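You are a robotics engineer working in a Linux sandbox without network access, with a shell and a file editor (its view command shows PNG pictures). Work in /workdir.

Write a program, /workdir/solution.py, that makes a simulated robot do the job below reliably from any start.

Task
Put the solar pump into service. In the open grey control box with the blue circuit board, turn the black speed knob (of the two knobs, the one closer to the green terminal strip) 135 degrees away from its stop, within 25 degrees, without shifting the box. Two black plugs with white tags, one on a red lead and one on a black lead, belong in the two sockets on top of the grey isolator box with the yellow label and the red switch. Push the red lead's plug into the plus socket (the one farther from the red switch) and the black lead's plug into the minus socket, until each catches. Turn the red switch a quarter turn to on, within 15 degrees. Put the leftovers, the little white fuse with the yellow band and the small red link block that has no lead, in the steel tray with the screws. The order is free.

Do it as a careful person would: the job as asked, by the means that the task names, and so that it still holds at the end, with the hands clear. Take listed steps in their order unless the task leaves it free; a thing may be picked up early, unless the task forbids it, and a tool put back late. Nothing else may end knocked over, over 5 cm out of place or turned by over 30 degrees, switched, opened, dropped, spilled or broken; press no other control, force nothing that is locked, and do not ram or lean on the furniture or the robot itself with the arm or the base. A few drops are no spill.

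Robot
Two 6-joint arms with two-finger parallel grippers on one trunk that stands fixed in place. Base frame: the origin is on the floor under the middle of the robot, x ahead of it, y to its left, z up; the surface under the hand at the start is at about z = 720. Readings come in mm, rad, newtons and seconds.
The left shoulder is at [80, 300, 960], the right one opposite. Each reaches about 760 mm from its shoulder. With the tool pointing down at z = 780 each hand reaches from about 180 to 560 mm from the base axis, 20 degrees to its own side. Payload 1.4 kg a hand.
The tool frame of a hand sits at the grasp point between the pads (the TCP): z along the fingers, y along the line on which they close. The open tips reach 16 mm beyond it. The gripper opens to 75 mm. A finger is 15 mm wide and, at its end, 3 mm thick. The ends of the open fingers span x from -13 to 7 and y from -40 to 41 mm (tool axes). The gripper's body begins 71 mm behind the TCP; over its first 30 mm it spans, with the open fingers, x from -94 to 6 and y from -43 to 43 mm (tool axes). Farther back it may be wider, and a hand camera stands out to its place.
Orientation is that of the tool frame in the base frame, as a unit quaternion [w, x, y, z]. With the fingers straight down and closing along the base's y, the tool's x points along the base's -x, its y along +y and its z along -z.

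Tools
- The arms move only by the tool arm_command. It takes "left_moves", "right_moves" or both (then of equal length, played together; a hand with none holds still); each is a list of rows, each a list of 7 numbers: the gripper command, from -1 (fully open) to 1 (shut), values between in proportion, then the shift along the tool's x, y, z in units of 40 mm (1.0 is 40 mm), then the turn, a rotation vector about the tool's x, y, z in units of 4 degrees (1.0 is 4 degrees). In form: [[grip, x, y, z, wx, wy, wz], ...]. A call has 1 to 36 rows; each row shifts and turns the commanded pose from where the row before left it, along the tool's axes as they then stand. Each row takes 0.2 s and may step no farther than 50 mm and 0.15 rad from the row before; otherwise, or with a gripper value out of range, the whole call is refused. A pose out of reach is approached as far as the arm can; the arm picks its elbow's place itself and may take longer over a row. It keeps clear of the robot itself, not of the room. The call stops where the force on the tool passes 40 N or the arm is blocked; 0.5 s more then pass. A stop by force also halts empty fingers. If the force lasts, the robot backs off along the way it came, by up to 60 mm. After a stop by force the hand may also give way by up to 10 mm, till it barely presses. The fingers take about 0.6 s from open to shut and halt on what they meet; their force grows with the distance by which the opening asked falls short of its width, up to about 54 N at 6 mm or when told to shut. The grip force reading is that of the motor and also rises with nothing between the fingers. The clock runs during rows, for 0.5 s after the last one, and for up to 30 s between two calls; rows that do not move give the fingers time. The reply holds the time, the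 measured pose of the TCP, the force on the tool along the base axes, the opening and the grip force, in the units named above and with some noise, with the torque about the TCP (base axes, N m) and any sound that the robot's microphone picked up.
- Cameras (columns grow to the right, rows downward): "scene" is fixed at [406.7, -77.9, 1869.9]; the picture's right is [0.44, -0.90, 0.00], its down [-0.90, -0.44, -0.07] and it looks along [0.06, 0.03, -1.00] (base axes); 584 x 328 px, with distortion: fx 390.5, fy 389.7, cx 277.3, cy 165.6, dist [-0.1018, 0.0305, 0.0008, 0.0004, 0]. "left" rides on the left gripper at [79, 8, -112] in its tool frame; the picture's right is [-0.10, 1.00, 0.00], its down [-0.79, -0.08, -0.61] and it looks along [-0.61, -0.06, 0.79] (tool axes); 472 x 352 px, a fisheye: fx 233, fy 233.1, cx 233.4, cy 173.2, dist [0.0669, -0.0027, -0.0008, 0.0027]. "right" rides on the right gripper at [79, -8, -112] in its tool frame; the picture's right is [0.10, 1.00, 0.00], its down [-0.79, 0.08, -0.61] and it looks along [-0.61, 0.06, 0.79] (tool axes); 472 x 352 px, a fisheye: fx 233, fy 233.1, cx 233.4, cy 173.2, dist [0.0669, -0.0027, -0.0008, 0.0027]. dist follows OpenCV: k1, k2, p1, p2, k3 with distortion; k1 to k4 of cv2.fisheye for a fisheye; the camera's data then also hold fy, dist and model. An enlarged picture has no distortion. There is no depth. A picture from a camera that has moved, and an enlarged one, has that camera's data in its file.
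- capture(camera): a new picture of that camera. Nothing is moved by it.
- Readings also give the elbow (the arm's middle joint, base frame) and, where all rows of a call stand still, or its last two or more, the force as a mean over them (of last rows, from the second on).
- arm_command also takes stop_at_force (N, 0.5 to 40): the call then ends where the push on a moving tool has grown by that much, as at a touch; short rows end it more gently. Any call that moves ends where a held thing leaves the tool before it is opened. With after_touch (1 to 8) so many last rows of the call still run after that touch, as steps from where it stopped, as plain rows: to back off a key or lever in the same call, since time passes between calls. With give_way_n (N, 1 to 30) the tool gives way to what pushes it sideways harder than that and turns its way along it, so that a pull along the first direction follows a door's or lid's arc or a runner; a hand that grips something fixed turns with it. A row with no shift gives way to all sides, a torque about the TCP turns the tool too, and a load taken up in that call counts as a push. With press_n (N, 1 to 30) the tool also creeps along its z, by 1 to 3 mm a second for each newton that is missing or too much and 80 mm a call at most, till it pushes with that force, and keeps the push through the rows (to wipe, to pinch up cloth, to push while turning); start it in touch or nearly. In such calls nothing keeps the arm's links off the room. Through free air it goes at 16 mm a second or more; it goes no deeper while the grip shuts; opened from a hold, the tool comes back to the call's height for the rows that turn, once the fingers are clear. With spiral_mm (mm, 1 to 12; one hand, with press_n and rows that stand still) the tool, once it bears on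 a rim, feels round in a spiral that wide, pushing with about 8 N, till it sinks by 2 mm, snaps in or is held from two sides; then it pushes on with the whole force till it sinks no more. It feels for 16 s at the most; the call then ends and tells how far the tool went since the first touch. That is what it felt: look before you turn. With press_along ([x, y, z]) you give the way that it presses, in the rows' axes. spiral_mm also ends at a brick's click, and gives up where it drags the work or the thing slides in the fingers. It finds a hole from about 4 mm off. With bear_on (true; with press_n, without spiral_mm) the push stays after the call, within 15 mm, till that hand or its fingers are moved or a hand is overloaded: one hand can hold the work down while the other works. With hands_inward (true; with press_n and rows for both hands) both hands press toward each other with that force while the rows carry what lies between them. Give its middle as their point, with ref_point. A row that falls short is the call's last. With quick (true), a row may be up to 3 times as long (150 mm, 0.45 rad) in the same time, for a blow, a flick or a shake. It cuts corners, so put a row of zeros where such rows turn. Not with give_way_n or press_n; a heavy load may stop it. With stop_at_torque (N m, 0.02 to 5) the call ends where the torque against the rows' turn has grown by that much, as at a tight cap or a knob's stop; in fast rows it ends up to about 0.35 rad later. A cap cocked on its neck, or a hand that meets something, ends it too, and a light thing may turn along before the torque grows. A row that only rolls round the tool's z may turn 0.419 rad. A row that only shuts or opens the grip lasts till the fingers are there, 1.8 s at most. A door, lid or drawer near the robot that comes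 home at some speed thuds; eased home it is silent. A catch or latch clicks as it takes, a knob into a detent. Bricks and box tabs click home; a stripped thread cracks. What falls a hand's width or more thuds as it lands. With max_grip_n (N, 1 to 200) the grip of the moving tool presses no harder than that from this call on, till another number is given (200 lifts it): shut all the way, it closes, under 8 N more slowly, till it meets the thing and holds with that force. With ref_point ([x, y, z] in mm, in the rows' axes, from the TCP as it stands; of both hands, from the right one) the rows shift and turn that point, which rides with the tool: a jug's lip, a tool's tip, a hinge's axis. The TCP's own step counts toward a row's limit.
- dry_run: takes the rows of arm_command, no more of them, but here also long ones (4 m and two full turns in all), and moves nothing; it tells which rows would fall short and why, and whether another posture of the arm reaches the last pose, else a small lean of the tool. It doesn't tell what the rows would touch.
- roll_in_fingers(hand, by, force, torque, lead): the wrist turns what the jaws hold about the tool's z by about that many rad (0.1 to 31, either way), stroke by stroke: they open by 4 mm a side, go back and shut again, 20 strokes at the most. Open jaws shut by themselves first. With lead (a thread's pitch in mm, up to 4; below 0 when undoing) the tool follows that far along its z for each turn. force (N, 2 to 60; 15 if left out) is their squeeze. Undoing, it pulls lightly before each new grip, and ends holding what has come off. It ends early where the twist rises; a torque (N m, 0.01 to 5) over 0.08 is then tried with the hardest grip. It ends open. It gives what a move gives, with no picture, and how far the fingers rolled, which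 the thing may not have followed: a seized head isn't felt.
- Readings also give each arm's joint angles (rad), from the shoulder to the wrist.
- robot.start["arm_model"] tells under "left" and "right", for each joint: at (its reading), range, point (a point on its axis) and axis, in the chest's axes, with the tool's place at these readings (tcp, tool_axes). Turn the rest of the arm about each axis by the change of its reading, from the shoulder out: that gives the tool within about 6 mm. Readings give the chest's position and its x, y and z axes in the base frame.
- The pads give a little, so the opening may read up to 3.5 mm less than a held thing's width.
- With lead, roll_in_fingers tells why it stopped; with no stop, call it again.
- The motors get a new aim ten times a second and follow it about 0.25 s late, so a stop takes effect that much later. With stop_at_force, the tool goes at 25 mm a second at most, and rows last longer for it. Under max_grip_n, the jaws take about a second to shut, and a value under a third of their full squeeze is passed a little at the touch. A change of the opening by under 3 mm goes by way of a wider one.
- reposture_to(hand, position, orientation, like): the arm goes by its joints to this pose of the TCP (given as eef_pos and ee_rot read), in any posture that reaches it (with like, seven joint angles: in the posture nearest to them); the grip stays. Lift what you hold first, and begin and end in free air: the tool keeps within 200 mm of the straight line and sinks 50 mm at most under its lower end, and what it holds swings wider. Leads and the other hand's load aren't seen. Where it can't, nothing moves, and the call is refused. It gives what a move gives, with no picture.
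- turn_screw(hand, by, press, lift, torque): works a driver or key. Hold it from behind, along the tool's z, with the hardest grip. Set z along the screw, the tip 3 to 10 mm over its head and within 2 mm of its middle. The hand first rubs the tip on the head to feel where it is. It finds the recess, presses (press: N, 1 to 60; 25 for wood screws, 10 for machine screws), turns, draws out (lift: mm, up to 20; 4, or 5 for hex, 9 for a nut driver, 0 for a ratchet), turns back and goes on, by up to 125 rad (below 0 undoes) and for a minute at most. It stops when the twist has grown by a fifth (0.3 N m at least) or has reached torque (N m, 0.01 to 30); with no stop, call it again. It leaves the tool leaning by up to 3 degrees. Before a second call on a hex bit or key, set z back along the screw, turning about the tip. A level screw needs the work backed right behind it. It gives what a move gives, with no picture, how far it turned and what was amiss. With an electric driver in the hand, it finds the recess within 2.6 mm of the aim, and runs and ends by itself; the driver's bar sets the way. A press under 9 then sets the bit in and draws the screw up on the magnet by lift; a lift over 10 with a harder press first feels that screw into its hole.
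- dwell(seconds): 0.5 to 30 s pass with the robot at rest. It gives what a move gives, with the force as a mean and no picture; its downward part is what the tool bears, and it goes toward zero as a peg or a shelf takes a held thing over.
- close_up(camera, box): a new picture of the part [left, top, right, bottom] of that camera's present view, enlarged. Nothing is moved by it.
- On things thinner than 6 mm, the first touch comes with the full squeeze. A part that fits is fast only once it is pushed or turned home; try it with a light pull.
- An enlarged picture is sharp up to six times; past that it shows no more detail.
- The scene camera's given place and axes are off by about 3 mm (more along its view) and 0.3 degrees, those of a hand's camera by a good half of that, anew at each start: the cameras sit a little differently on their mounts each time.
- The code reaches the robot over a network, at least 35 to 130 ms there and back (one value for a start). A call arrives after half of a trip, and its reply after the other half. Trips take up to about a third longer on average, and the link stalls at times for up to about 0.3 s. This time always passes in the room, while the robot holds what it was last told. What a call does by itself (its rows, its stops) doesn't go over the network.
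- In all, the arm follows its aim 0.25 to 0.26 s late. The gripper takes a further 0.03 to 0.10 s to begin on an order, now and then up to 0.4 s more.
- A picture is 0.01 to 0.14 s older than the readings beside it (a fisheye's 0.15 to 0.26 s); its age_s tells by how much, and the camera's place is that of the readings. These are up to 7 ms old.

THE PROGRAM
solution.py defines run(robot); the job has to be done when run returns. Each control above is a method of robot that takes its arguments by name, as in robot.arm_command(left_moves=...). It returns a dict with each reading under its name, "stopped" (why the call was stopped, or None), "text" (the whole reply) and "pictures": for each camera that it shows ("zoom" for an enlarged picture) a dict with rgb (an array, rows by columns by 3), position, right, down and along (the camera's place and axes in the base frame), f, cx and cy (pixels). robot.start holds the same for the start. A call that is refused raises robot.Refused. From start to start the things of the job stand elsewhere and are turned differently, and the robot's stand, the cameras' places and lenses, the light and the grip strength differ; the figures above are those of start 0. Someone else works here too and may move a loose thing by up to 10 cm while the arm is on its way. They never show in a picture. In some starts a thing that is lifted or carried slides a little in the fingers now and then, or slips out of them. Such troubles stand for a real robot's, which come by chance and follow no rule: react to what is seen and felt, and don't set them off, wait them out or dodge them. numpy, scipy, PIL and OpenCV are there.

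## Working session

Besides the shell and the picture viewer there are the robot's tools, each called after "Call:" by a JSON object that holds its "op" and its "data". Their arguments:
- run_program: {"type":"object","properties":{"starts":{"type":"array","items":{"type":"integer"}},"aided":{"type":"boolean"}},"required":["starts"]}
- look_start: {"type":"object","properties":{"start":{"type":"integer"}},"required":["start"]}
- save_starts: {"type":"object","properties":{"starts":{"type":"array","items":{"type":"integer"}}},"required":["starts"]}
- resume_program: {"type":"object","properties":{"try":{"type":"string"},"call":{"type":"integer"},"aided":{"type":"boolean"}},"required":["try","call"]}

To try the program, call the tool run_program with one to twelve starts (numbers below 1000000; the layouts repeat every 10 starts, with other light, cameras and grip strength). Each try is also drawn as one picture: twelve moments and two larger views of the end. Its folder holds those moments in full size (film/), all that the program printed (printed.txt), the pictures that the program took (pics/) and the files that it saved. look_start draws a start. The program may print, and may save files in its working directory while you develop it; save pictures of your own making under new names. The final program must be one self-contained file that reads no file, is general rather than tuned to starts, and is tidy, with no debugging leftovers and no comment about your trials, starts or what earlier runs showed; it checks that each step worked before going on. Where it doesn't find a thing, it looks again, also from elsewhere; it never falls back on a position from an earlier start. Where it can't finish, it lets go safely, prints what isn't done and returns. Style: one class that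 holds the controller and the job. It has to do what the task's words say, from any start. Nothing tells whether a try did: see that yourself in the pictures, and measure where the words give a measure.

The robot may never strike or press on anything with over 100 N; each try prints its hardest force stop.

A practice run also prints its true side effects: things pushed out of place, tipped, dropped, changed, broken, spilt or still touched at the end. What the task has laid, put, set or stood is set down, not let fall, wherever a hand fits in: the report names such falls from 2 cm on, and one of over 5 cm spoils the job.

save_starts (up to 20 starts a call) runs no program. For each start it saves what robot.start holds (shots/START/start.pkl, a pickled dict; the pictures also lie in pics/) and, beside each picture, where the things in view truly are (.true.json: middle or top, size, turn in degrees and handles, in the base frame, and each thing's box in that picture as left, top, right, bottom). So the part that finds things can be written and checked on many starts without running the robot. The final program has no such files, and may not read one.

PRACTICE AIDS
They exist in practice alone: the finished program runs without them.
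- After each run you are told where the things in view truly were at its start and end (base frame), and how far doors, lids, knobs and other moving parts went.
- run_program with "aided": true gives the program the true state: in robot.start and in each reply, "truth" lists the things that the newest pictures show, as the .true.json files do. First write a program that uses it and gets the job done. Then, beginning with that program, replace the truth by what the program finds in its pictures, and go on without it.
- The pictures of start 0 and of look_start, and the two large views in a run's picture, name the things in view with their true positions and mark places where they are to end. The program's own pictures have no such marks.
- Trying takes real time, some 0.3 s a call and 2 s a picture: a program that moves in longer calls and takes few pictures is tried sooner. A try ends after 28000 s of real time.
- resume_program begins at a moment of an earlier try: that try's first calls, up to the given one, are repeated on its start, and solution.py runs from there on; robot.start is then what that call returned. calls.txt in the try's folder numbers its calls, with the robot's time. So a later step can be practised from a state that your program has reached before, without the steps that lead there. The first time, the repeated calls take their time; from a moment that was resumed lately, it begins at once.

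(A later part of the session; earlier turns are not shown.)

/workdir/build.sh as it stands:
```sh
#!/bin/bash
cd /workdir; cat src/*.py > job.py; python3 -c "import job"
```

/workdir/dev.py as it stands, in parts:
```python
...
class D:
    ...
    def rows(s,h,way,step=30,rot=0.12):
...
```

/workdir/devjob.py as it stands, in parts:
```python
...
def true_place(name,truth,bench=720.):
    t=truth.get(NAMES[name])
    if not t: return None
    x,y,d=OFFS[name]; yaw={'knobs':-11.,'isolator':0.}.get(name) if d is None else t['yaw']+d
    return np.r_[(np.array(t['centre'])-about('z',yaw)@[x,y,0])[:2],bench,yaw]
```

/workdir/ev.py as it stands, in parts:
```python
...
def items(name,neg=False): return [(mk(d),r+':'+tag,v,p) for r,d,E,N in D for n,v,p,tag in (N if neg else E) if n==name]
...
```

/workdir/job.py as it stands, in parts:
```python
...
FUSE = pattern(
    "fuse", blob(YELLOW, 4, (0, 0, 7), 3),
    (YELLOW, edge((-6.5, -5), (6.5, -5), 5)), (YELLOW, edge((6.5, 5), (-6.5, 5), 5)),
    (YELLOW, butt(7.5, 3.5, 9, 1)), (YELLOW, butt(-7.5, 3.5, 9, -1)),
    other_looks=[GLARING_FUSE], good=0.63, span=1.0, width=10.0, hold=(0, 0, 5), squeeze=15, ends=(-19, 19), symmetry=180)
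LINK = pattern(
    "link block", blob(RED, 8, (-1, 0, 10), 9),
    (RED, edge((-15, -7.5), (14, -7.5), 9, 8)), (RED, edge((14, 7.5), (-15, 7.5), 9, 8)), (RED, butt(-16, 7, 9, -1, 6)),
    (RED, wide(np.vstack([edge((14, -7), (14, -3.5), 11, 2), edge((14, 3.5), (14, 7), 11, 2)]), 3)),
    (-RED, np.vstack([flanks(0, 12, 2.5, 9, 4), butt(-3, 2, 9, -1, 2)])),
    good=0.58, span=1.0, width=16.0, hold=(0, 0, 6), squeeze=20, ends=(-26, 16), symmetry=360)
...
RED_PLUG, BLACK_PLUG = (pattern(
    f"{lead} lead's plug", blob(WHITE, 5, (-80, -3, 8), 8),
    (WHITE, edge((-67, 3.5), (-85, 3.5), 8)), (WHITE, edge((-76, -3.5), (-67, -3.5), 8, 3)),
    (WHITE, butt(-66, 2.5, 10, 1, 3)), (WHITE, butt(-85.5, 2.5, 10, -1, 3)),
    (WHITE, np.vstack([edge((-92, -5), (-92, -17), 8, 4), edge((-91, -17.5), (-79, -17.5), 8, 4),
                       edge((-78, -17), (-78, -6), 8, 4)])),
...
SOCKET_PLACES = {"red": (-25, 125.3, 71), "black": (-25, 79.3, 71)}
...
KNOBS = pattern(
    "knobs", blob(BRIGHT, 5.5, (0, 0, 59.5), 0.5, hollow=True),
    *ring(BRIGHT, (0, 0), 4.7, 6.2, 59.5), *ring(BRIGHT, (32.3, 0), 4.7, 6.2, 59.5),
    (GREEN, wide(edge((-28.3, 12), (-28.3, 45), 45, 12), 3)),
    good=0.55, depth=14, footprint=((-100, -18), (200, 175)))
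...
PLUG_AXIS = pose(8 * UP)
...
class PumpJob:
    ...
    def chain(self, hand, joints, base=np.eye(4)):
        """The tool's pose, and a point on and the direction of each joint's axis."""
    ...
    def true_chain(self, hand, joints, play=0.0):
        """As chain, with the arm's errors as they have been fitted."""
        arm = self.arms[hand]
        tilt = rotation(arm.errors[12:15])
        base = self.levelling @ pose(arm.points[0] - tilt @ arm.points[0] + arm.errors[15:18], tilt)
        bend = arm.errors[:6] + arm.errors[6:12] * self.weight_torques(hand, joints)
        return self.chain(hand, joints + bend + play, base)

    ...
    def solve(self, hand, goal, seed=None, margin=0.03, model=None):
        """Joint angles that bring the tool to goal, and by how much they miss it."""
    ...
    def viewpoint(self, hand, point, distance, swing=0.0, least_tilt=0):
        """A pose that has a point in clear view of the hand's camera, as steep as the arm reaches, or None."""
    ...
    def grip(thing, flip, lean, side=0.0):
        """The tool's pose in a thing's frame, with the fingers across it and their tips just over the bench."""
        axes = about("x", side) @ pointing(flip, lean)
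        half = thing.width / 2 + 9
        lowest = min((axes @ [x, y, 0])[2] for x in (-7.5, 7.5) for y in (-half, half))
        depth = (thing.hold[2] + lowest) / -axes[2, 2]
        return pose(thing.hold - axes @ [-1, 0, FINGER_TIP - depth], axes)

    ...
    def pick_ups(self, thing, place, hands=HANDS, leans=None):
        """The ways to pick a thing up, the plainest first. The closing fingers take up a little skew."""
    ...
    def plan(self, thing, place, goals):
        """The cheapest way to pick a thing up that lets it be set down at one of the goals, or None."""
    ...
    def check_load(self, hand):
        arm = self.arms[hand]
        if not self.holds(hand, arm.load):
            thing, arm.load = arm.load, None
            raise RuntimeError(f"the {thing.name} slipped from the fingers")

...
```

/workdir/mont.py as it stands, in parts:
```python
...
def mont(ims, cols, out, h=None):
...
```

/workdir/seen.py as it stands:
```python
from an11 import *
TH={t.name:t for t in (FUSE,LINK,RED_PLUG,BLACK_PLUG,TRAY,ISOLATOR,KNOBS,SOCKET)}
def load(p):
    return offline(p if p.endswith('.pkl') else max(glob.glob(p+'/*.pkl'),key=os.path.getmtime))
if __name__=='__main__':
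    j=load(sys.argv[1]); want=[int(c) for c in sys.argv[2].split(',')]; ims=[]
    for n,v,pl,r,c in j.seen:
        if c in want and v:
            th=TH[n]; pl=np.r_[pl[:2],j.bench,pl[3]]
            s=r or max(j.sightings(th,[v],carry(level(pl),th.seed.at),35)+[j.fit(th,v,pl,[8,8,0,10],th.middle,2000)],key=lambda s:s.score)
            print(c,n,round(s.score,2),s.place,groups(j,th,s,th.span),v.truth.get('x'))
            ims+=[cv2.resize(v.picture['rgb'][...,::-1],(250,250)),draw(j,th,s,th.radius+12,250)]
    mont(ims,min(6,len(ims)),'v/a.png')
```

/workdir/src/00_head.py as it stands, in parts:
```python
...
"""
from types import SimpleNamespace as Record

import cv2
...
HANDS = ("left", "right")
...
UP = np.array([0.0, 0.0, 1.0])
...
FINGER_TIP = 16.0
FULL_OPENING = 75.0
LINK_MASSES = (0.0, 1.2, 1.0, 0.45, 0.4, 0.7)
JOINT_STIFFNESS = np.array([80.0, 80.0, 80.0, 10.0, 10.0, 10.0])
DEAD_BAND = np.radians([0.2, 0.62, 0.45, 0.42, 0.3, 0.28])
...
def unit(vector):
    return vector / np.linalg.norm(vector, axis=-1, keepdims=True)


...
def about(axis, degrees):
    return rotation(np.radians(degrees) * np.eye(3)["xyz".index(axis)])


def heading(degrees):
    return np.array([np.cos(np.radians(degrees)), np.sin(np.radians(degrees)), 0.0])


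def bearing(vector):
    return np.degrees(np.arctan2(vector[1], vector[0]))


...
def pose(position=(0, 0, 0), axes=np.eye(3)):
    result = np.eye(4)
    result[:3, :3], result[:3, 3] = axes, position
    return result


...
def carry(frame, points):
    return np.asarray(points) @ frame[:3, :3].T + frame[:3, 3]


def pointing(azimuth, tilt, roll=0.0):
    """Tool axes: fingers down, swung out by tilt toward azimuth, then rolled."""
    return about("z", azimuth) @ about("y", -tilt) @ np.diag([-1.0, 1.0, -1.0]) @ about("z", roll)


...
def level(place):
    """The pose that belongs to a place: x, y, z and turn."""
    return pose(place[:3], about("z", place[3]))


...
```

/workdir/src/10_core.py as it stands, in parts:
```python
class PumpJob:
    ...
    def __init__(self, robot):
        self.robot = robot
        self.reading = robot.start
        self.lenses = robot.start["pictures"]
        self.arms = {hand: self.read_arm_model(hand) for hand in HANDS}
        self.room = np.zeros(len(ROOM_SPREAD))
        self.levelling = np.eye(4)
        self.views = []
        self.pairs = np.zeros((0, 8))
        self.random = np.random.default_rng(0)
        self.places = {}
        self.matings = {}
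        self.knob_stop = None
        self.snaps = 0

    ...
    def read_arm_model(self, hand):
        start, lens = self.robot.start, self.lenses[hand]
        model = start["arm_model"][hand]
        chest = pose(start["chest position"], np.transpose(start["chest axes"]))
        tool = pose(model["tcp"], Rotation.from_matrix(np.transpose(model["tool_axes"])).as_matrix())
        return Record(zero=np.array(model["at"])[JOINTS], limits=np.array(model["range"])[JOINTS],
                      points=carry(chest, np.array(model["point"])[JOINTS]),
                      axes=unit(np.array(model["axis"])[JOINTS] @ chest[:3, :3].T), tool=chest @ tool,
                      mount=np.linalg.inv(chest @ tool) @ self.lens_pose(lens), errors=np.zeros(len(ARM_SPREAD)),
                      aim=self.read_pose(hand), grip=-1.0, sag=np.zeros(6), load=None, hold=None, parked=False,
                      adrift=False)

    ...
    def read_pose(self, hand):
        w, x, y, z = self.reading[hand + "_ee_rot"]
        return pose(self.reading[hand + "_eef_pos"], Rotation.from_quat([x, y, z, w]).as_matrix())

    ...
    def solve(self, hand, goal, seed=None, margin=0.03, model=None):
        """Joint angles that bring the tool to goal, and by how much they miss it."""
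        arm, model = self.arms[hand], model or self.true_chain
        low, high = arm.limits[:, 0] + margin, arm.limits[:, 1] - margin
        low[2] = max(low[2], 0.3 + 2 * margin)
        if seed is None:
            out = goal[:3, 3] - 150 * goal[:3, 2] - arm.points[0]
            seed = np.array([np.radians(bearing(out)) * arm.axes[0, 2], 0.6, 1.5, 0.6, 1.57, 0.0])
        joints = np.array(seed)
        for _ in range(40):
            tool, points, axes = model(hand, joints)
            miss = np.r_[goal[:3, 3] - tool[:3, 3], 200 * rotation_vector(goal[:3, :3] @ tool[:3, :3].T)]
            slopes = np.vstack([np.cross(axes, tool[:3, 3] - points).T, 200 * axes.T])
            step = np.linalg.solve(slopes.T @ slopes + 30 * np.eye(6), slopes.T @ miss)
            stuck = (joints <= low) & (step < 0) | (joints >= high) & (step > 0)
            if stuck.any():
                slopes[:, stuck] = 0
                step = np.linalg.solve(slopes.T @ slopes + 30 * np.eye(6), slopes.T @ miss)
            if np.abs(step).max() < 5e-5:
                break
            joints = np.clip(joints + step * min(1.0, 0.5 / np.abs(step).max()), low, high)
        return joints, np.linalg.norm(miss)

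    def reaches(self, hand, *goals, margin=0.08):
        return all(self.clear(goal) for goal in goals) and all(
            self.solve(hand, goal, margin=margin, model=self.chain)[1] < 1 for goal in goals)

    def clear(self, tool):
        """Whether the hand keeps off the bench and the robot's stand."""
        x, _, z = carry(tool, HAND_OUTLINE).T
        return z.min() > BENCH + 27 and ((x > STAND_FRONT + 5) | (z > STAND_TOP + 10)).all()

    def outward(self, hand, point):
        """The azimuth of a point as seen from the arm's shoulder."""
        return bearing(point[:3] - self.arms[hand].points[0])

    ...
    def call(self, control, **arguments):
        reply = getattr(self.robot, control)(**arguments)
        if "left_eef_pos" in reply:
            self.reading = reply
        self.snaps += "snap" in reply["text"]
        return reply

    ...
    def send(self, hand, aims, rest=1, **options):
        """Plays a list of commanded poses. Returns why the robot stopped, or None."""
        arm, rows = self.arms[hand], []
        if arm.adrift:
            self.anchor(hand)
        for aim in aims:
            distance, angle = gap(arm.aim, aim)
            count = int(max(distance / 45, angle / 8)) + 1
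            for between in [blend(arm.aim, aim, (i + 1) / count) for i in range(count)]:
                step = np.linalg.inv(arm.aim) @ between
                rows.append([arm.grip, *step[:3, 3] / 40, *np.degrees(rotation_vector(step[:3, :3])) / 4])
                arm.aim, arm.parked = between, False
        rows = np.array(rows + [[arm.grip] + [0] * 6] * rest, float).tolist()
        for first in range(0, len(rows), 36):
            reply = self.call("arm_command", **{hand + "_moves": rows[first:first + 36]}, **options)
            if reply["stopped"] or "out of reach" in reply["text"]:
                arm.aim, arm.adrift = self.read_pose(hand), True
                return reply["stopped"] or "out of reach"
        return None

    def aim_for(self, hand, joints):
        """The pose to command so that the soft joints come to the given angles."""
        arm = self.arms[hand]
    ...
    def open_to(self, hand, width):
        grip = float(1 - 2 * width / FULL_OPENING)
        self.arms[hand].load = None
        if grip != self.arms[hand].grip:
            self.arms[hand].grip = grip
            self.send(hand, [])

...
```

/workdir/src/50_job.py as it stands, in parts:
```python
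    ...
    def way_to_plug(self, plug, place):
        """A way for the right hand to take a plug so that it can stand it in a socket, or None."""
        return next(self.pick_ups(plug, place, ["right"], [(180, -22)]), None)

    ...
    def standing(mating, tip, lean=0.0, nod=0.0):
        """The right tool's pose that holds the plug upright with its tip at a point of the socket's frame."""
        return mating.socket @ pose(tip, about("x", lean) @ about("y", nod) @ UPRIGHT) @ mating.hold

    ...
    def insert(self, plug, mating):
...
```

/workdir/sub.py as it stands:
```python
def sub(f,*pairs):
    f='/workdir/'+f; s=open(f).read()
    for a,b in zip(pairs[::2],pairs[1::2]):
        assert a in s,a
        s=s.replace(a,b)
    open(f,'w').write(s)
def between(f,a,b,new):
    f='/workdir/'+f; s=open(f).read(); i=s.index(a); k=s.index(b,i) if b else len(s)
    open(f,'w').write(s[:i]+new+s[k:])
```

View /workdir/v/a.png

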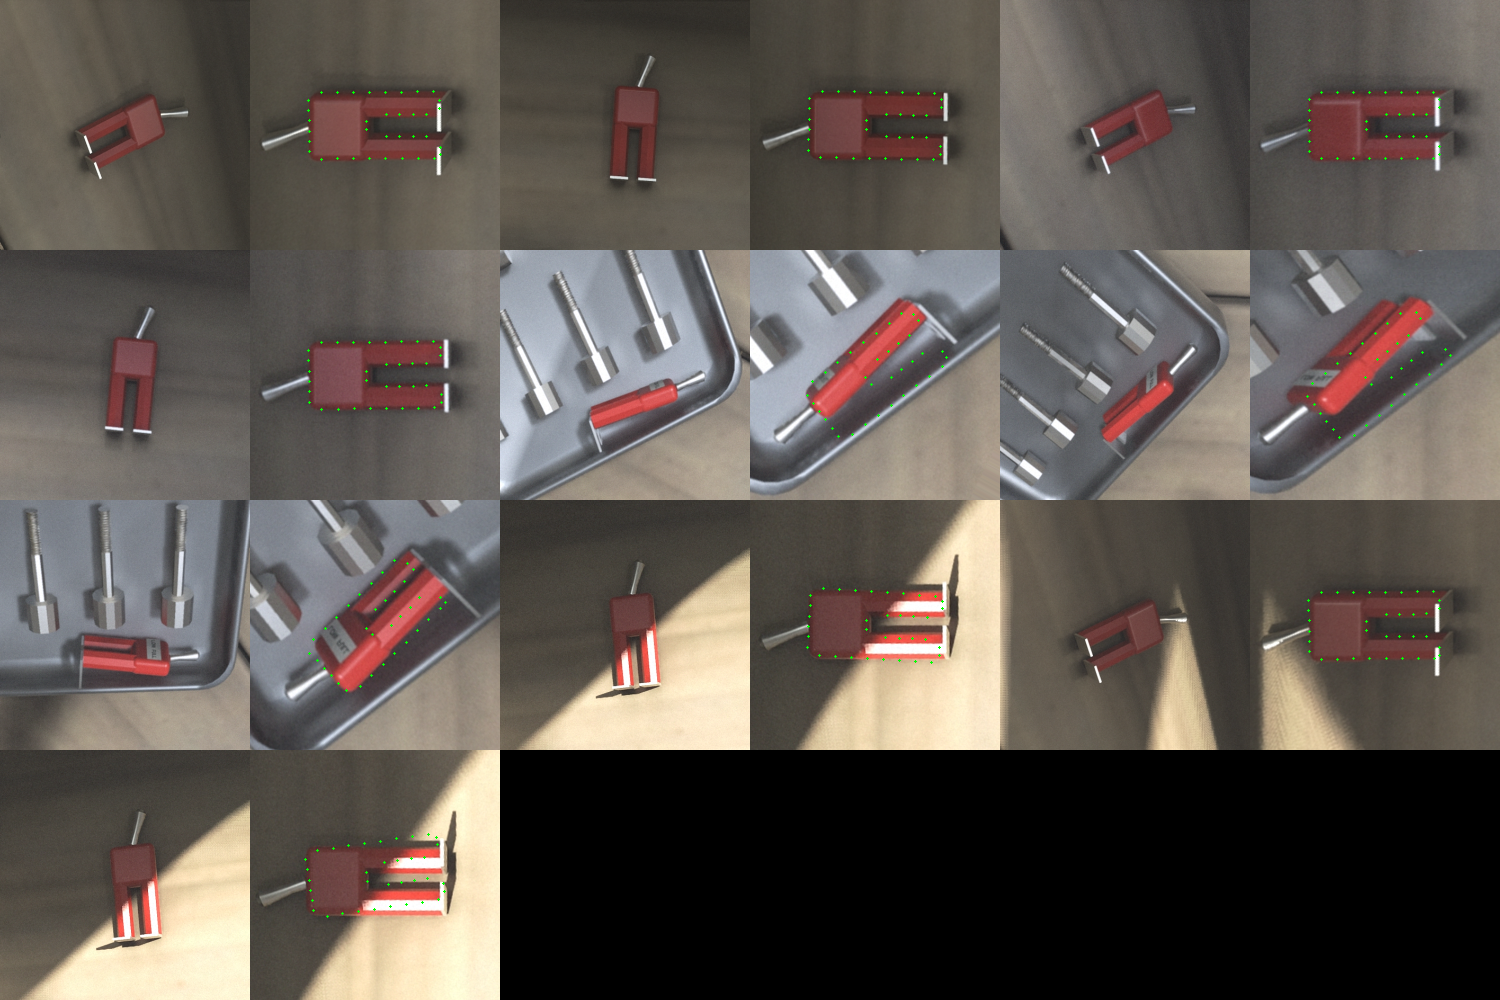

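```bash
cd /workdir; sed -n '/== clear_away link/,$p' runs/035_start43/log.txt | grep -v "see socket" | cut -c1-150 | awk '$1>440' | head -70
```

```text
441   >> arm_command heard: snap
441 wiggle (-4, -20, -3) [[-0.17, -0.02, 1.0]] [-0.2  0.2 -8.4] w 15.7
441 seat True [-0.2  0.2 -8.4]
447 side standing plug l 0.91
447 stands True []
447 == plug_in red lead's plug ok 444s t=860
447 saved c447
452 see black lead's plug l 0.70 [444.5 227.8 -99.5] | None
453 pick black lead's plug left [0.0, 0.0, -1.0] 0
457 see black lead's plug l 0.63 [447.  226.3 -96.3] | None
462 lowered 4 err [-1.   1.1  7.5] 0.5
469 lowered 6 err [0.5 0.8 0.3] 0.4
470 closed 15.7
471 picked w 15.7
471 put left [374.  107.7 720.  120. ]
479 lowered 6 err [ 1.5 -1.   0.7] 0.6
486 see black lead's plug l 0.78 [364.2 104.5 129.4] | None
486 pick black lead's plug right [0.37, -0.0, -0.93] 0
493 see black lead's plug r 0.82 [367.9 105.6 129.4] | None
500 lowered 6 err [0.7 1.  2.3] 0.3
501 closed 15.7
502 picked w 15.7
508 sight None
511 sight None
514 sight None
517 sight None
520 sight None
520 TROUBLE plug_in RuntimeError('the plug sits badly in the fingers')
524   >> arm_command right hand out of reach, approached as far as the arm can: row 15 (row 15: the arm would meet the other arm; short by 15.0 mm and
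528   >> arm_command right hand out of reach, approached as far as the arm can: row 4 (row 4: the arm would meet the other arm; short by 15.0 mm and 0
530   >> arm_command left hand out of reach, approached as far as the arm can: row 1 (row 1: the arm would meet the other arm; short by 28.0 mm and 0.
530 TROUBLE plug_in RuntimeError('the left arm was held up')
531   >> reposture_to stops so far: 3 | stopped (left hand): the arm was blocked (hand on the other arm); the commanded pose is now the measured one
538 put right [334.  147.7 720.  120. ]
545 lowered 5 err [-0.9 -0.6  2. ] 0.6
551   >> arm_command left hand out of reach, approached as far as the arm can: row 1 (row 1: the arm would meet the other arm; short by 8.0 mm and 0.0
551 TROUBLE plug_in RuntimeError('the left arm was held up')
555   >> arm_command right hand out of reach, approached as far as the arm can: row 4 (row 4: the arm would meet the other arm; short by 11.0 mm and 0
557   >> arm_command left hand out of reach, approached as far as the arm can: row 1 (row 1: the arm would meet the other arm; short by 14.0 mm and 0.
557 TROUBLE plug_in RuntimeError('the left arm was held up')
566   >> arm_command left hand out of reach, approached as far as the arm can: row 2 (row 2: the arm would meet the other arm; short by 6.0 mm and 0.0
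566 TROUBLE plug_in RuntimeError('the left arm was held up')
572   >> arm_command left hand out of reach, approached as far as the arm can: row 4 (row 4: the arm would meet the other arm; short by 9.0 mm and 0.0
572 TROUBLE plug_in RuntimeError('the left arm was held up')
577 == plug_in black lead's plug the left arm was held up 450s t=1094
577 saved c577
584 see isolator r 0.61 [ 628.7 -230.5    1.1] | None
584 switch 0
586   >> arm_command stops so far: 4 | stopped in row 14 (right hand): the arm was blocked; the commanded pose is now the measured one
592 lowered 6 err [-0.4  0.6  0.4] 0.2
593 closed 0.6
593 TROUBLE switch_on RuntimeError('the fingers missed the switch')
602 see isolator r 0.68 [ 656.6 -223.8    0.2] | None
602 switch 3
607 lowered 3 err [-0.6 -0.6  0.2] 0.2
608 closed 9.9
617   >> arm_command heard: click
623 see isolator r 0.56 [ 669.  -223.4   -0.3] | None
623 switch 89
623 == switch_on  ok 86s t=1179
623 saved c623
627 side standing plug l 0.68
627 stands True []
627 == plug_in red lead's plug ok 9s t=1187
627 saved c627
630 side standing plug l 0.45
634 side standing plug l 0.44
637 side standing plug l 0.35
637 TROUBLE plug_in RuntimeError('the socket was not seen')
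643 side standing plug l 0.56
```

```bash
cd /workdir; cat > an28.py <<'E'
from seen import *
np.set_printoptions(precision=2)
j=load('runs/035_start43')
ims=[]
for v in j.allviews:
    if v.call in (505,506,507,508,510,511,513,514,584,602,623,630,634,643) :
        print(v.call,v.camera,v.joints if v.camera in HANDS else '', v.picture.get('age_s'))
        ims.append(cv2.putText(cv2.resize(v.picture['rgb'][...,::-1],(300,300)),f'{v.call}{v.camera[0]}',(5,20),0,.6,(0,255,255),2))
print([(x[0],x[1].camera,round(x[3][0],2),x[4]) for x in j.sides if 500<x[4]<530])
print([(n,v and v.camera,r and round(r.score,2),c) for n,v,pl,r,c in j.seen if 500<c<530])
mont(ims,5,'v/a.png')
E
python3 an28.py
```

```text
508 left [ 0.51  0.63  1.35  0.16  1.25 -0.24] 0.222
511 left [ 0.51  0.63  1.35  0.16  1.25 -0.24] 0.23
514 left [ 0.51  0.63  1.35  0.16  1.25 -0.24] 0.215
584 right [0.2  1.14 0.3  1.26 1.57 0.02] 0.162
602 right [0.2  1.07 0.38 1.38 1.56 0.01] 0.162
623 right [0.21 0.93 0.65 1.14 1.56 0.02] 0.189
630 left [ 0.5   0.64  1.35  0.15  1.26 -0.23] 0.208
634 left [ 0.62  0.59  1.45  0.08  1.51 -0.03] 0.213
643 left [ 0.51  0.66  1.34  0.17  1.26 -0.23] 0.232
[]
[('socket', 'left', None, 508), ('socket', 'left', None, 511), ('socket', 'left', None, 514), ('socket', 'left', None, 517), ('socket', 'left', None, 520)]
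```

View /workdir/v/a.png

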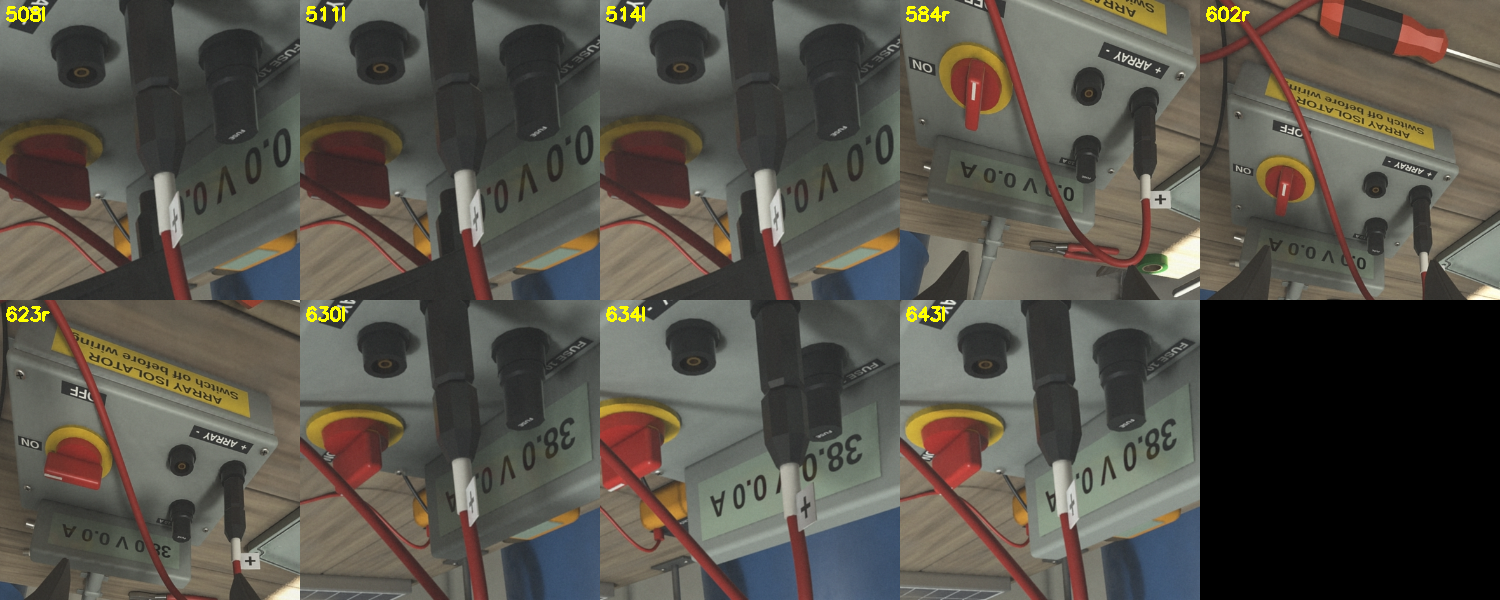

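```bash
cd /workdir; grep -E "see isolator|see socket|sight|see tray|see knobs" runs/035_start43/log.txt | cut -c1-130 | head -40; sed -n '270,290p;345,353p' runs/035_start43/calls.txt | tr '\n' ';'
```

```text
84 see knobs l 0.83 [590.  290.6 -10.9] | None
88 see knobs l 0.83 [588.8 292.6 -10.4] | None
113 see knobs l 0.83 [590.1 291.3 -11.4] | None
118 see tray r 0.83 [304.8 -43.  -82.1] | None
140 see tray l 0.84 [304.5 -44.5 -82.3] | None
155 see tray r 0.83 [304.5 -43.3  97.9] | None
163 see tray r 0.84 [306.  -43.9 -81.9] | None
185 see tray r 0.83 [305.6 -43.   96.5] | None
193 see tray r 0.83 [304.  -42.3  97.1] | None
292 see tray r 0.83 [303.8 -42.1  97.1] | None
393 see isolator r 0.65 [ 678.4 -221.2    1.1] | None
396 see socket r 0.90 [648.6 -95.   20.7] | None
401 see socket r 0.86 [ 666.8 -139.3  -16. ] | None
424 see socket l 0.85 [ 641. -102. -155.] | None
426 see socket r 0.88 [ 640.3  -98.1 -133.9] | None
426 sight mouth [638.6 -99.  792.3] tip [642.2 -93.4 840. ] d [-3.3  0.1  1.9] ax [0.5 0.5]
429 see socket l 0.82 [639.6 -99.9 127.6] | None
431 see socket r 0.90 [ 638.5 -101.9 -152.2] | None
431 sight mouth [ 640.5 -101.2  791.5] tip [635.1 -99.4 831.3] d [ 0.3 -0.2 -0.7] ax [-6.5 -2.5]
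447 see socket l NONE near [ 640.5 -101.2] | None
508 see socket l NONE near [ 666.8 -139.3] | None
508 sight None
511 see socket l NONE near [ 666.8 -139.3] | None
511 sight None
514 see socket l NONE near [ 666.8 -139.3] | None
514 sight None
517 see socket l NONE near [ 666.8 -139.3] | None
517 sight None
520 see socket l NONE near [ 666.8 -139.3] | None
520 sight None
584 see isolator r 0.61 [ 628.7 -230.5    1.1] | None
602 see isolator r 0.68 [ 656.6 -223.8    0.2] | None
623 see isolator r 0.56 [ 669.  -223.4   -0.3] | None
627 see socket l NONE near [ 640.5 -101.2] | None
630 see socket l NONE near [ 666.8 -139.3] | None
634 see socket l NONE near [ 666.8 -139.3] | None
637 see socket l NONE near [ 666.8 -139.3] | None
643 see socket l NONE near [ 666.8 -139.3] | None
655 see socket l NONE near [ 666.8 -139.3] | None
660 see socket l NONE near [ 666.8 -139.3] | None
270 517.2 s arm_command;271 518.2 s dwell;272 519.3 s dwell;273 520.3 s dwell;274 521.4 s dwell;275 521.4 s close_up;276 522.8 s arm_command;277 527.2 s arm_command;278 530.0 s arm_command;279 531.0 s dwell;280 531.1 s close_up;281 533.4 s arm_command;282 534.4 s dwell;283 534.4 s close_up;284 536.7 s arm_command;285 537.8 s dwell;286 537.8 s close_up;287 539.7 s arm_command;288 543.7 s arm_command;289 544.5 s reposture_to;290 549.6 s arm_command;345 624.0 s arm_command;346 625.1 s dwell;347 626.1 s dwell;348 627.2 s dwell;349 627.2 s close_up;350 631.9 s arm_command;351 632.9 s dwell;352 633.9 s dwell;353 635.0 s dwell;
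```

```bash
cd /workdir; cat > an29.py <<'E'
from seen import *
np.set_printoptions(precision=2)
j=load('runs/035_start43')
for v in j.allviews:
    if v.camera=='right' and (v.call>222 and v.call<430 or v.call>580):
        aim=j.trace[v.call]['right'][0]; qa=j.solve('right',aim,v.joints,margin=-0.2,model=j.chain)[0]
        T=j.chain('right',v.joints)[0]
        print(v.call,v.joints,'aim-q',qa-v.joints,(aim-T)[:3,3].round(), 'cam-model',np.round(gap(v.read,T@j.arms['right'].mount),1))
print(j.arms['right'].limits.T, np.degrees(j.arms['right'].errors[:12]))
E
python3 an29.py | cut -c1-170
```

```text
227 [ 0.81  0.7   1.16  1.43  1.41 -0.14] aim-q [ 0.01  0.02 -0.02  0.01 -0.   -0.01] [-0.  3. -3.] cam-model [0.5 0.1]
230 [ 0.65  0.89  0.78  1.4   1.55 -0.01] aim-q [-0.01  0.02 -0.01  0.01  0.01  0.  ] [ 2. -2. -4.] cam-model [0.5 0.1]
233 [ 0.45  0.46  1.59  1.37  1.48 -0.12] aim-q [-0.   -0.01 -0.    0.01 -0.01 -0.  ] [-1. -0.  4.] cam-model [0.3 0. ]
236 [0.32 0.85 0.87 1.52 1.56 0.01] aim-q [-0.    0.01  0.01 -0.    0.01  0.  ] [-1. -3. -5.] cam-model [0.4 0.1]
250 [0.48 1.17 0.4  1.27 1.55 0.01] aim-q [ 0.   -0.   -0.03  0.01 -0.   -0.  ] [ 1.  3. 11.] cam-model [0.4 0.1]
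255 [-0.15  0.37  1.75  1.34  1.59  0.07] aim-q [-0.   -0.01 -0.01  0.01  0.    0.  ] [ 3. -1.  4.] cam-model [0.1 0.1]
259 [0.22 0.95 0.72 1.24 1.56 0.02] aim-q [ 0.    0.01  0.01 -0.01 -0.01 -0.01] [-1.  3. -7.] cam-model [0.1 0.1]
262 [-0.11  0.76  1.07  1.44  1.57  0.03] aim-q [-0.   -0.01 -0.01  0.01 -0.   -0.  ] [-0. -1.  5.] cam-model [0.6 0.1]
275 [-0.07  1.14  0.35  1.52  1.56  0.02] aim-q [ 0.   -0.01  0.01  0.   -0.   -0.  ] [-2.  2.  2.] cam-model [0.6 0.1]
292 [ 0.77  0.69  1.26  1.3   1.55 -0.02] aim-q [ 0.    0.01  0.   -0.   -0.   -0.  ] [-1.  1. -2.] cam-model [0.6 0.1]
296 [ 0.67  0.77  1.27  1.22  1.56 -0.01] aim-q [ 0.01  0.01  0.   -0.    0.   -0.  ] [-2. -0. -5.] cam-model [0.3 0.1]
302 [0.7  0.3  1.98 0.65 1.7  0.43] aim-q [-0.    0.01  0.   -0.    0.   -0.  ] [-1. -2. -5.] cam-model [0.3 0.1]
307 [ 0.62  0.31  1.97  0.66  1.39 -0.47] aim-q [-0.    0.02  0.    0.   -0.   -0.  ] [-2. -1. -5.] cam-model [0.3 0.1]
311 [ 0.67  0.66  1.1   1.51  1.56 -0.02] aim-q [ 0.    0.01 -0.   -0.    0.    0.  ] [ 1.  1. -1.] cam-model [0.5 0.2]
327 [ 0.81  0.71  1.15  1.44  1.41 -0.15] aim-q [ 0.01  0.01 -0.01  0.   -0.    0.  ] [-2.  3. -1.] cam-model [0.5 0.2]
330 [ 0.64  0.9   0.75  1.41  1.55 -0.  ] aim-q [-0.    0.01  0.02 -0.01  0.01  0.  ] [ 0. -2. -7.] cam-model [0.4 0.2]
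333 [ 0.45  0.46  1.59  1.37  1.49 -0.12] aim-q [-0.   -0.01  0.    0.01 -0.01 -0.  ] [-2. -0.  3.] cam-model [0.5 0. ]
336 [0.32 0.86 0.85 1.53 1.56 0.01] aim-q [-0.    0.01  0.02 -0.01  0.01  0.  ] [-2. -3. -6.] cam-model [0.5 0. ]
349 [0.48 1.2  0.33 1.3  1.55 0.01] aim-q [ 0.   -0.04  0.03 -0.02 -0.01 -0.01] [ 0.  2. 11.] cam-model [0.6 0.2]
355 [-0.15  0.36  1.76  1.33  1.59  0.08] aim-q [0.   0.   0.01 0.   0.   0.  ] [-4.  1. -1.] cam-model [0.3 0.1]
360 [0.22 0.94 0.74 1.23 1.56 0.02] aim-q [ 0.    0.02 -0.01  0.   -0.01 -0.01] [-1.  2. -7.] cam-model [0.5 0.1]
363 [-0.1   0.76  1.06  1.45  1.57  0.03] aim-q [-0.   -0.01  0.    0.01 -0.   -0.  ] [-2. -1.  5.] cam-model [0.3 0.1]
375 [-0.07  1.12  0.41  1.5   1.57  0.03] aim-q [ 0.    0.01 -0.05  0.02 -0.01 -0.01] [2. 2. 7.] cam-model [0.5 0. ]
393 [0.2  1.03 0.53 1.21 1.56 0.02] aim-q [ 0.   -0.02 -0.   -0.01 -0.   -0.  ] [ 2.  3. 13.] cam-model [0.6 0.1]
396 [0.32 1.06 0.6  0.97 1.55 0.01] aim-q [ 0.    0.03 -0.04  0.02 -0.   -0.  ] [ 1.  2. -7.] cam-model [0.2 0. ]
401 [0.24 1.16 0.43 1.12 1.56 0.02] aim-q [-0.    0.01 -0.07  0.03  0.    0.  ] [ 4.  0. 11.] cam-model [0.4 0.1]
405 [ 0.71  1.09  0.57  1.43  1.55 -0.  ] aim-q [ 0.    0.02 -0.05  0.02  0.   -0.  ] [2. 3. 2.] cam-model [0.2 0. ]
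409 [0.49 0.85 1.33 0.95 1.19 1.91] aim-q [0.   0.01 0.   0.   0.   0.  ] [-4. -0. -7.] cam-model [1.2 0.3]
426 [ 0.32  0.83  1.52 -0.28  1.56  0.03] aim-q [ 0.    0.01 -0.01 -0.   -0.   -0.  ] [3. 2. 1.] cam-model [0.5 0.1]
584 [0.2  1.14 0.3  1.26 1.57 0.02] aim-q [-0.   -0.04  0.05 -0.03 -0.   -0.01] [ 2. -2.  8.] cam-model [0.3 0.1]
602 [0.2  1.07 0.38 1.38 1.56 0.01] aim-q [ 0.01 -0.04  0.05 -0.03 -0.   -0.  ] [-1.  3.  8.] cam-model [0.3 0.1]
623 [0.21 0.93 0.65 1.14 1.56 0.02] aim-q [ 0.   -0.    0.02 -0.01  0.01  0.  ] [-1.  0. -5.] cam-model [0.3 0.1]
[[-2.58 -1.54  0.03 -1.54  0.03 -2.06]
 [ 3.02  2.06  3.05  1.54  3.11  2.06]] [ 0.21 -0.54 -0.58 -5.05 -0.15 -1.12  0.    0.07  0.06  0.1   0.06  0.01]
```

```bash
cd /workdir; cat > an30.py <<'E'
from seen import *
import re
np.set_printoptions(precision=2)
for r in sorted(glob.glob('runs/035_*')+glob.glob('runs/032_*')):
    j=load(r); steps=[(int(m[1]),m[2][:5]+m[3][:5]) for m in re.finditer(r'^(\d+) == (\w+) (\S*)',open(r+'/log.txt').read(),re.M)]
    out=[];a=0
    for c,n in steps[:7]:
        o=''
        for h in HANDS:
            Q=[];last=None
            for k in range(a+1,c+1):
                if k not in j.trace: continue
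                T=j.trace[k][h][0]
                if last is None or gap(T,last)[0]>3: Q.append(j.solve(h,T,margin=-0.06,model=j.chain)[0]); last=T
            if len(Q)>3 and n[:3]!='cal':
                Q=np.array(Q); L=j.arms[h].limits; m=np.minimum(Q-L[:,0],L[:,1]-Q).min(0)
                o+=f' {h[0]}e{Q[:,2].min():.2f}'+(f'w{m[3]:.2f}' if m[3]<0.02 else '')
        out.append(n[5:8]+n[:3]+o); a=c
    print(r[-2:],[np.degrees(j.arms[h].errors[3]).round() for h in HANDS],'|'.join(out[1:]),flush=True)
t=time.time()
for i in range(300): j.chain('left',np.ones(6))
t1=time.time()
for i in range(300): j.true_chain('left',np.ones(6))
print((t1-t)/300,(time.time()-t1)/300)
E
python3 an30.py | cut -c1-200
```

```text
13 [np.float64(3.0), np.float64(-5.0)] set le0.95|fuscle le0.58 re1.16|lincle re0.94w0.02|redplu re0.35|blaplu le0.82 re0.18w-0.06|swi re0.34
15 [np.float64(0.0), np.float64(1.0)] set le0.63|fuscle le0.60 re0.34w0.01|lincle re1.22|redplu re0.67|blaplu le0.35 re1.07|swi re0.78
17 [np.float64(-3.0), np.float64(-1.0)] set le0.67|fuscle le0.74 re0.57|lincle re1.04w0.02|redplu re0.45|blaplu le0.38 re1.11|swi re0.80
18 [np.float64(-0.0), np.float64(-4.0)] set le0.35|fuscle le0.35 re1.45|lincle le0.78w0.02 re0.81|redplu re0.35|blaplu le0.34w0.02 re0.68|swi re0.35
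19 [np.float64(-1.0), np.float64(4.0)] set le0.78|fuscle le1.20 re0.35|lincle re1.02|redplu re0.74|blaplu le1.02 re0.65|swi re0.98
32 [np.float64(1.0), np.float64(2.0)] set le0.88|fuscle le0.55 re1.56|lincle le0.59 re0.87|redplu re0.67|blaplu le1.07 re0.69|swi re0.94
40 [np.float64(1.0), np.float64(-4.0)] set le0.82|fuscle re0.89|lincle re1.07w0.02|redplu re0.55|blaplu le0.34w0.01 re1.00|swi re0.80
41 [np.float64(1.0), np.float64(-1.0)] set le0.64|fuscle re0.41|lincle re1.03w0.01|redplu re0.50|blaplu le0.35w0.02 re0.75|swi re0.64
42 [np.float64(1.0), np.float64(2.0)] set le0.85|fuscle le0.41 re1.54|lincle le0.43 re0.89|redplu re0.65|blaplu le1.05 re0.68|swi re0.91
43 [np.float64(3.0), np.float64(-5.0)] set le0.94|fuscle le0.83 re0.94|lincle le0.46 re0.36w0.02|redplu re0.36|blaplu le0.35 re0.59|swi re0.35
44 [np.float64(-1.0), np.float64(1.0)] set le0.35|fuscle le0.18w-0.06 re1.71|lincle le0.55w0.02 re1.07|redplu re0.66|blaplu le0.35w0.01 re0.87|swi re0.75
45 [np.float64(-0.0), np.float64(1.0)] set le0.56|fuscle le0.49 re1.62|lincle re0.60w0.01|redplu re0.64|blaplu le0.36 re0.85|swi re0.76
46 [np.float64(1.0), np.float64(1.0)] set le0.85|fuscle le1.27 re1.08|lincle le0.65 re0.45|redplu|blaplu|swi
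47 [np.float64(-3.0), np.float64(-1.0)] set le0.56|fuscle le0.46 re0.53|lincle re1.01|redplu re0.49|blaplu le0.36 re1.10|swi re0.82
9.4910462697347e-05 0.0002311372756958008
```

```bash
cd /workdir; python3 - <<'E'
from sub import *
sub('src/10_core.py','low[2] = max(low[2], 0.3 + 2 * margin)','low[2] = max(low[2], LEAST_ELBOW + 2 * margin)',
'''        return all(self.clear(goal) for goal in goals) and all(
            self.solve(hand, goal, margin=margin, model=self.chain)[1] < 1 for goal in goals)''',
'''        return all(map(self.clear, goals)) and all(self.solve(hand, goal, margin=margin)[1] < 1 for goal in goals)''')
sub('src/00_head.py','FULL_OPENING = 75.0\n','FULL_OPENING = 75.0\nLEAST_ELBOW = 0.45\n')
E
./build.sh; cat > t9.py <<'E'
from seen import *
import multiprocessing as mp
OFF={0:(0,0),1:(50,0),2:(0,50),3:(0,50),4:(50,0),5:(50,0),6:(0,0),7:(0,50),8:(50,50),9:(0,50)}
def first(j,name,cmax=1e9):
    return next((r for n,v,pl,r,c in j.seen if n==name and r),None)
def one(r):
    j=load(r); o=[r[-2:],str([int(np.degrees(j.arms[h].errors[3])) for h in HANDS])]; t0=time.time()
    off=OFF[int(r[-1])]
    place=np.array([592+off[0],239+off[1],720,-11.])
    def grasp(roll, lean):
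        along = unit(np.array([np.tan(np.radians(lean)), -np.tan(np.radians(10)), -1.0]))
        across = unit(np.cross(along, heading(roll - 90)))
        axes = np.c_[np.cross(across, along), across, along]
        return level(place) @ pose(KNOBS.seed.at - 5 * UP - axes @ [2, 0, 11], axes)
    o.append('knob '+str(next((lean for lean in (20, 25, 30, 35,40) if j.reaches('left', grasp(24, lean), grasp(-8, lean), margin=0.05)), None)))
    place=np.array([666+off[0],-279+off[1],720,0.])
    def grasp(angle, tilt):
        swing = min(0.7 * angle, 45.0)
        axes = pointing(swing, tilt, -bearing(heading(angle - swing) * [np.cos(np.radians(tilt)), 1, 0]))
        return level(place) @ pose(81 * UP - 8 * axes[:, 2], axes)
    o.append('sw '+str(next((tilt for tilt in range(50, 75, 3) if j.reaches('right', grasp(0, tilt), grasp(90, tilt))), None)))
    for lead,offset in SOCKET_PLACES.items():
        m=carry(level(place),offset); so=pose(m,about('z',j.outward('right',m)))
        M=Record(socket=so,hold=np.linalg.inv(PLUG_AXIS)@j.grip(RED_PLUG,180,-22))
        q=[j.solve('right',j.standing(M,t,nod=n)) for t,n in (((0,0,60),0),((0,0,5),12),((0,0,-8),0))]
        o.append(f"{lead[0]} e{min(a[0][2] for a in q):.2f} m{max(a[1] for a in q):.0f}")
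        p=m+25*UP
        o.append('w'+str([next((t for t in range(0,30,7) if j.viewpoint('left',p,320,az+t-j.outward('left',p),55) is not None),None) for az in (-52,-60)]))
        o.append('v'+str(int(j.viewpoint('right',m,237) is not None)))
    tray=first(j,'tray'); j.places={}
    for th in (FUSE,LINK):
        s=first(j,th.name)
        if s and tray:
            slots=j.slots(th,tray); way=j.plan(th,s.place,slots); o.append(th.name[:4]+' '+(f'{way.hand[0]}{way.cost:.0f}' if way else 'restage'))
    for th in (RED_PLUG,BLACK_PLUG):
        s=first(j,th.name)
        if s:
            way=j.way_to_plug(th,s.place); any_=next(j.pick_ups(th,s.place),None); o.append(th.lead+' '+(f'{way.cost:.0f}' if way else f'restage{any_ and round(any_.cost)}'))
    return ' '.join(o)+f' {time.time()-t0:.0f}s'
if __name__=='__main__':
    with mp.Pool(2) as p:
        for o in p.imap(one,sorted(glob.glob('runs/035_*')+glob.glob('runs/032_*'))): print(o,flush=True)
E
nproc; python3 t9.py
```

```text
2
13 [2, -4] knob 20 sw 50 r e1.35 m0 w[0, 0] v1 b e1.44 m0 w[0, 0] v1 fuse l0 link r5 red 5 black restage0 0s
15 [0, 0] knob 20 sw 50 r e1.23 m0 w[0, 0] v1 b e1.30 m0 w[0, 0] v1 fuse r7 link r4 red 5 black restage0 1s
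17 [-2, -1] knob 20 sw 50 r e1.47 m0 w[0, 0] v1 b e1.56 m0 w[0, 0] v1 fuse r2 link r3 red 5 black restage0 0s
18 [0, -3] knob 25 sw 50 r e0.99 m0 w[0, 0] v1 b e1.11 m0 w[0, 0] v1 fuse l1 link l1 red 5 black restage0 0s
19 [0, 3] knob 20 sw 50 r e1.51 m0 w[0, 0] v1 b e1.59 m0 w[0, 0] v1 fuse r2 link r3 red 5 black restage0 0s
32 [1, 1] knob 20 sw 50 r e1.47 m0 w[0, 0] v1 b e1.55 m0 w[0, 0] v1 fuse l2 link l3 red 5 black restage0 0s
40 [1, -3] knob 20 sw 50 r e1.46 m0 w[0, 0] v1 b e1.52 m0 w[0, 0] v1 fuse r5 link r3 red 5 black restage0 1s
41 [0, 0] knob 20 sw 50 r e1.17 m0 w[0, 0] v1 b e1.24 m0 w[0, 0] v1 fuse r2 link r1 red 2 black restage0 0s
42 [1, 1] knob 20 sw 50 r e1.45 m0 w[0, 0] v1 b e1.54 m0 w[0, 0] v1 fuse l2 link l6 red 5 black restage0 0s
43 [3, -5] knob 20 sw 50 r e1.34 m0 w[0, 0] v1 b e1.43 m0 w[0, 0] v1 fuse l0 link r5 red 5 black restage0 0s
44 [0, 0] knob 25 sw 50 r e1.24 m0 w[0, 0] v1 b e1.31 m0 w[0, 0] v1 fuse l3 link l1 red 5 black restage0 0s
45 [0, 0] knob 20 sw 50 r e1.27 m0 w[0, 0] v1 b e1.33 m0 w[0, 0] v1 fuse r7 link r1 red 5 black restage0 0s
46 [1, 0] knob 20 sw 50 r e1.55 m0 w[0, 0] v1 b e1.61 m0 w[0, 0] v1 fuse r0 link r3 0s
47 [-2, -1] knob 20 sw 50 r e1.45 m0 w[0, 0] v1 b e1.53 m0 w[0, 0] v1 fuse r2 link r3 red 5 black restage0 0s
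```

```bash
cd /workdir; cat > an31.py <<'E'
from seen import *
from devjob import true_place
for r in sorted(glob.glob('runs/035_*')):
    j=load(r); k=load(glob.glob('runs/031_start3'+r[-1])[0]); o=[]
    for n in ('tray','fuse','link block',"red lead's plug","black lead's plug"):
        t=true_place(n,k.truth); S=[x[3] for x in j.seen if x[0]==n and x[3]]
        if t is not None and S: o.append(n[:4]+' '+str(t[:2].round().astype(int))+' '+','.join(str(int(np.linalg.norm(s.place[:2]-t[:2]))) for s in (S if n=='tray' else S[:3])))
    print(r[-2:],' | '.join(o))
E
python3 an31.py
```

```text
40 tray [ 274 -308] 6,7,5,6,6,6 | fuse [216   2] 6,4,311 | link [214 -30] 4,2,311 | red  [419  26] 7,6 | blac [444 174] 3,1,299
41 tray [ 222 -135] 8,7,7,7,7,8 | fuse [410 -25] 6,5,190 | link [264 -30] 4,3,86 | red  [469  26] 9,9 | blac [494 174] 3,2,277
42 tray [ 287 -137] 12,8,12,12,8,8 | fuse [259  70] 13,12,203 | link [214  20] 13,13,199 | red  [419  76] 15,17 | blac [444 224] 13,5,222
43 tray [306 -44] 1,1,1,0,1,2,2 | fuse [270 142] 2,1,165 | link [214  20] 1,2 | red  [419  76] 7,5 | blac [444 224] 4,4,143
44 tray [ 277 -190] 6,4,6,6,4,8 | fuse [222  67] 5,4,230 | link [264 -30] 6,5,152 | red  [469  26] 7,9 | blac [494 174] 3,2,259
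45 tray [ 197 -188] 5,5,6,5,5,4,5,4 | fuse [205  90] 6,4,299 | link [264 -30] 2,3,129 | red  [469  26] 6,4 | blac [494 174] 5,3,264
46 tray [ 297 -244] 12,12,13,12,12,12 | fuse [278  64] 9,11,343 | link [214 -30] 12,12
47 tray [ 203 -207] 4,4,3,3,4,4 | fuse [413 108] 2,3,340 | link [214  20] 1,2,252 | red  [419  76] 5,4 | blac [444 224] 6,5,348
```

```bash
cd /workdir; python3 - <<'E'
from sub import *
sub('src/00_head.py','from types import SimpleNamespace as Record\n','from contextlib import suppress\nfrom types import SimpleNamespace as Record\n')
sub('src/10_core.py',
'''sag=np.zeros(6), load=None, hold=None, parked=False,
                      adrift=False)''','''sag=np.zeros(6), load=None, hold=None, origin=None,
                      parked=False, adrift=False)''',
'''        self.reading = robot.start
''','''        self.troubles = (RuntimeError, LookupError, robot.Refused)
        self.reading = robot.start
''',
'''        for first in range(0, len(rows), 36):
            reply = self.call("arm_command", **{hand + "_moves": rows[first:first + 36]}, **options)
            if reply["stopped"] or "out of reach" in reply["text"]:
                arm.aim, arm.adrift = self.read_pose(hand), True
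                return reply["stopped"] or "out of reach"
        return None
''','''        for first in range(0, len(rows), 36):
            reply = self.call("arm_command", **{hand + "_moves": rows[first:first + 36]}, **options)
            stopped = reply["stopped"] or ("out of reach" if "out of reach" in reply["text"] else None)
            if stopped or first + 36 < len(rows) and self.lost_load(hand):
                arm.aim, arm.adrift = self.read_pose(hand), True
                break
        self.check_load(hand, stopped)
        return stopped
''',
'grip = float(1 - 2 * width / FULL_OPENING)','grip = float(max(-1.0, 1 - 2 * width / FULL_OPENING))')
E
grep -n "held thing left" runs/035_start4[13]/log.txt | head -3; grep -n -B1 -A3 "^181 " runs/035_start43/log.txt | cut -c1-200 | head; python3 - <<'E'
import sys; sys.path.insert(0,'/workdir')
from seen import *
j=load('runs/035_start43'); print([(v.call,v.opening) for v in j.allviews if 165<v.call<200 and v.camera=='right'])
E
```

```text
runs/035_start41/log.txt:9:98   >> arm_command stopped in row 7 (left hand): the held thing left the tool; the commanded pose is now the measured one
runs/035_start41/log.txt:10:102   >> arm_command stopped in row 3 (left hand): the held thing left the tool; the commanded pose is now the measured one
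runs/035_start41/log.txt:21:133   >> arm_command stopped in row 7 (left hand): the held thing left the tool; the commanded pose is now the measured one
35-180 picked w 14.6
36:181   >> arm_command stopped in row 3 (right hand): the held thing left the tool; the commanded pose is now the measured one
37-185 see tray r 0.83 [305.6 -43.   96.5] | None
38-185 put right [333.  -67.  727.  276.5]
39-186 TROUBLE clear_away RuntimeError('the link block slipped from the fingers')
[(167, 75.0), (172, 75.0), (185, 0.0), (193, 74.6), (197, 74.6)]
```

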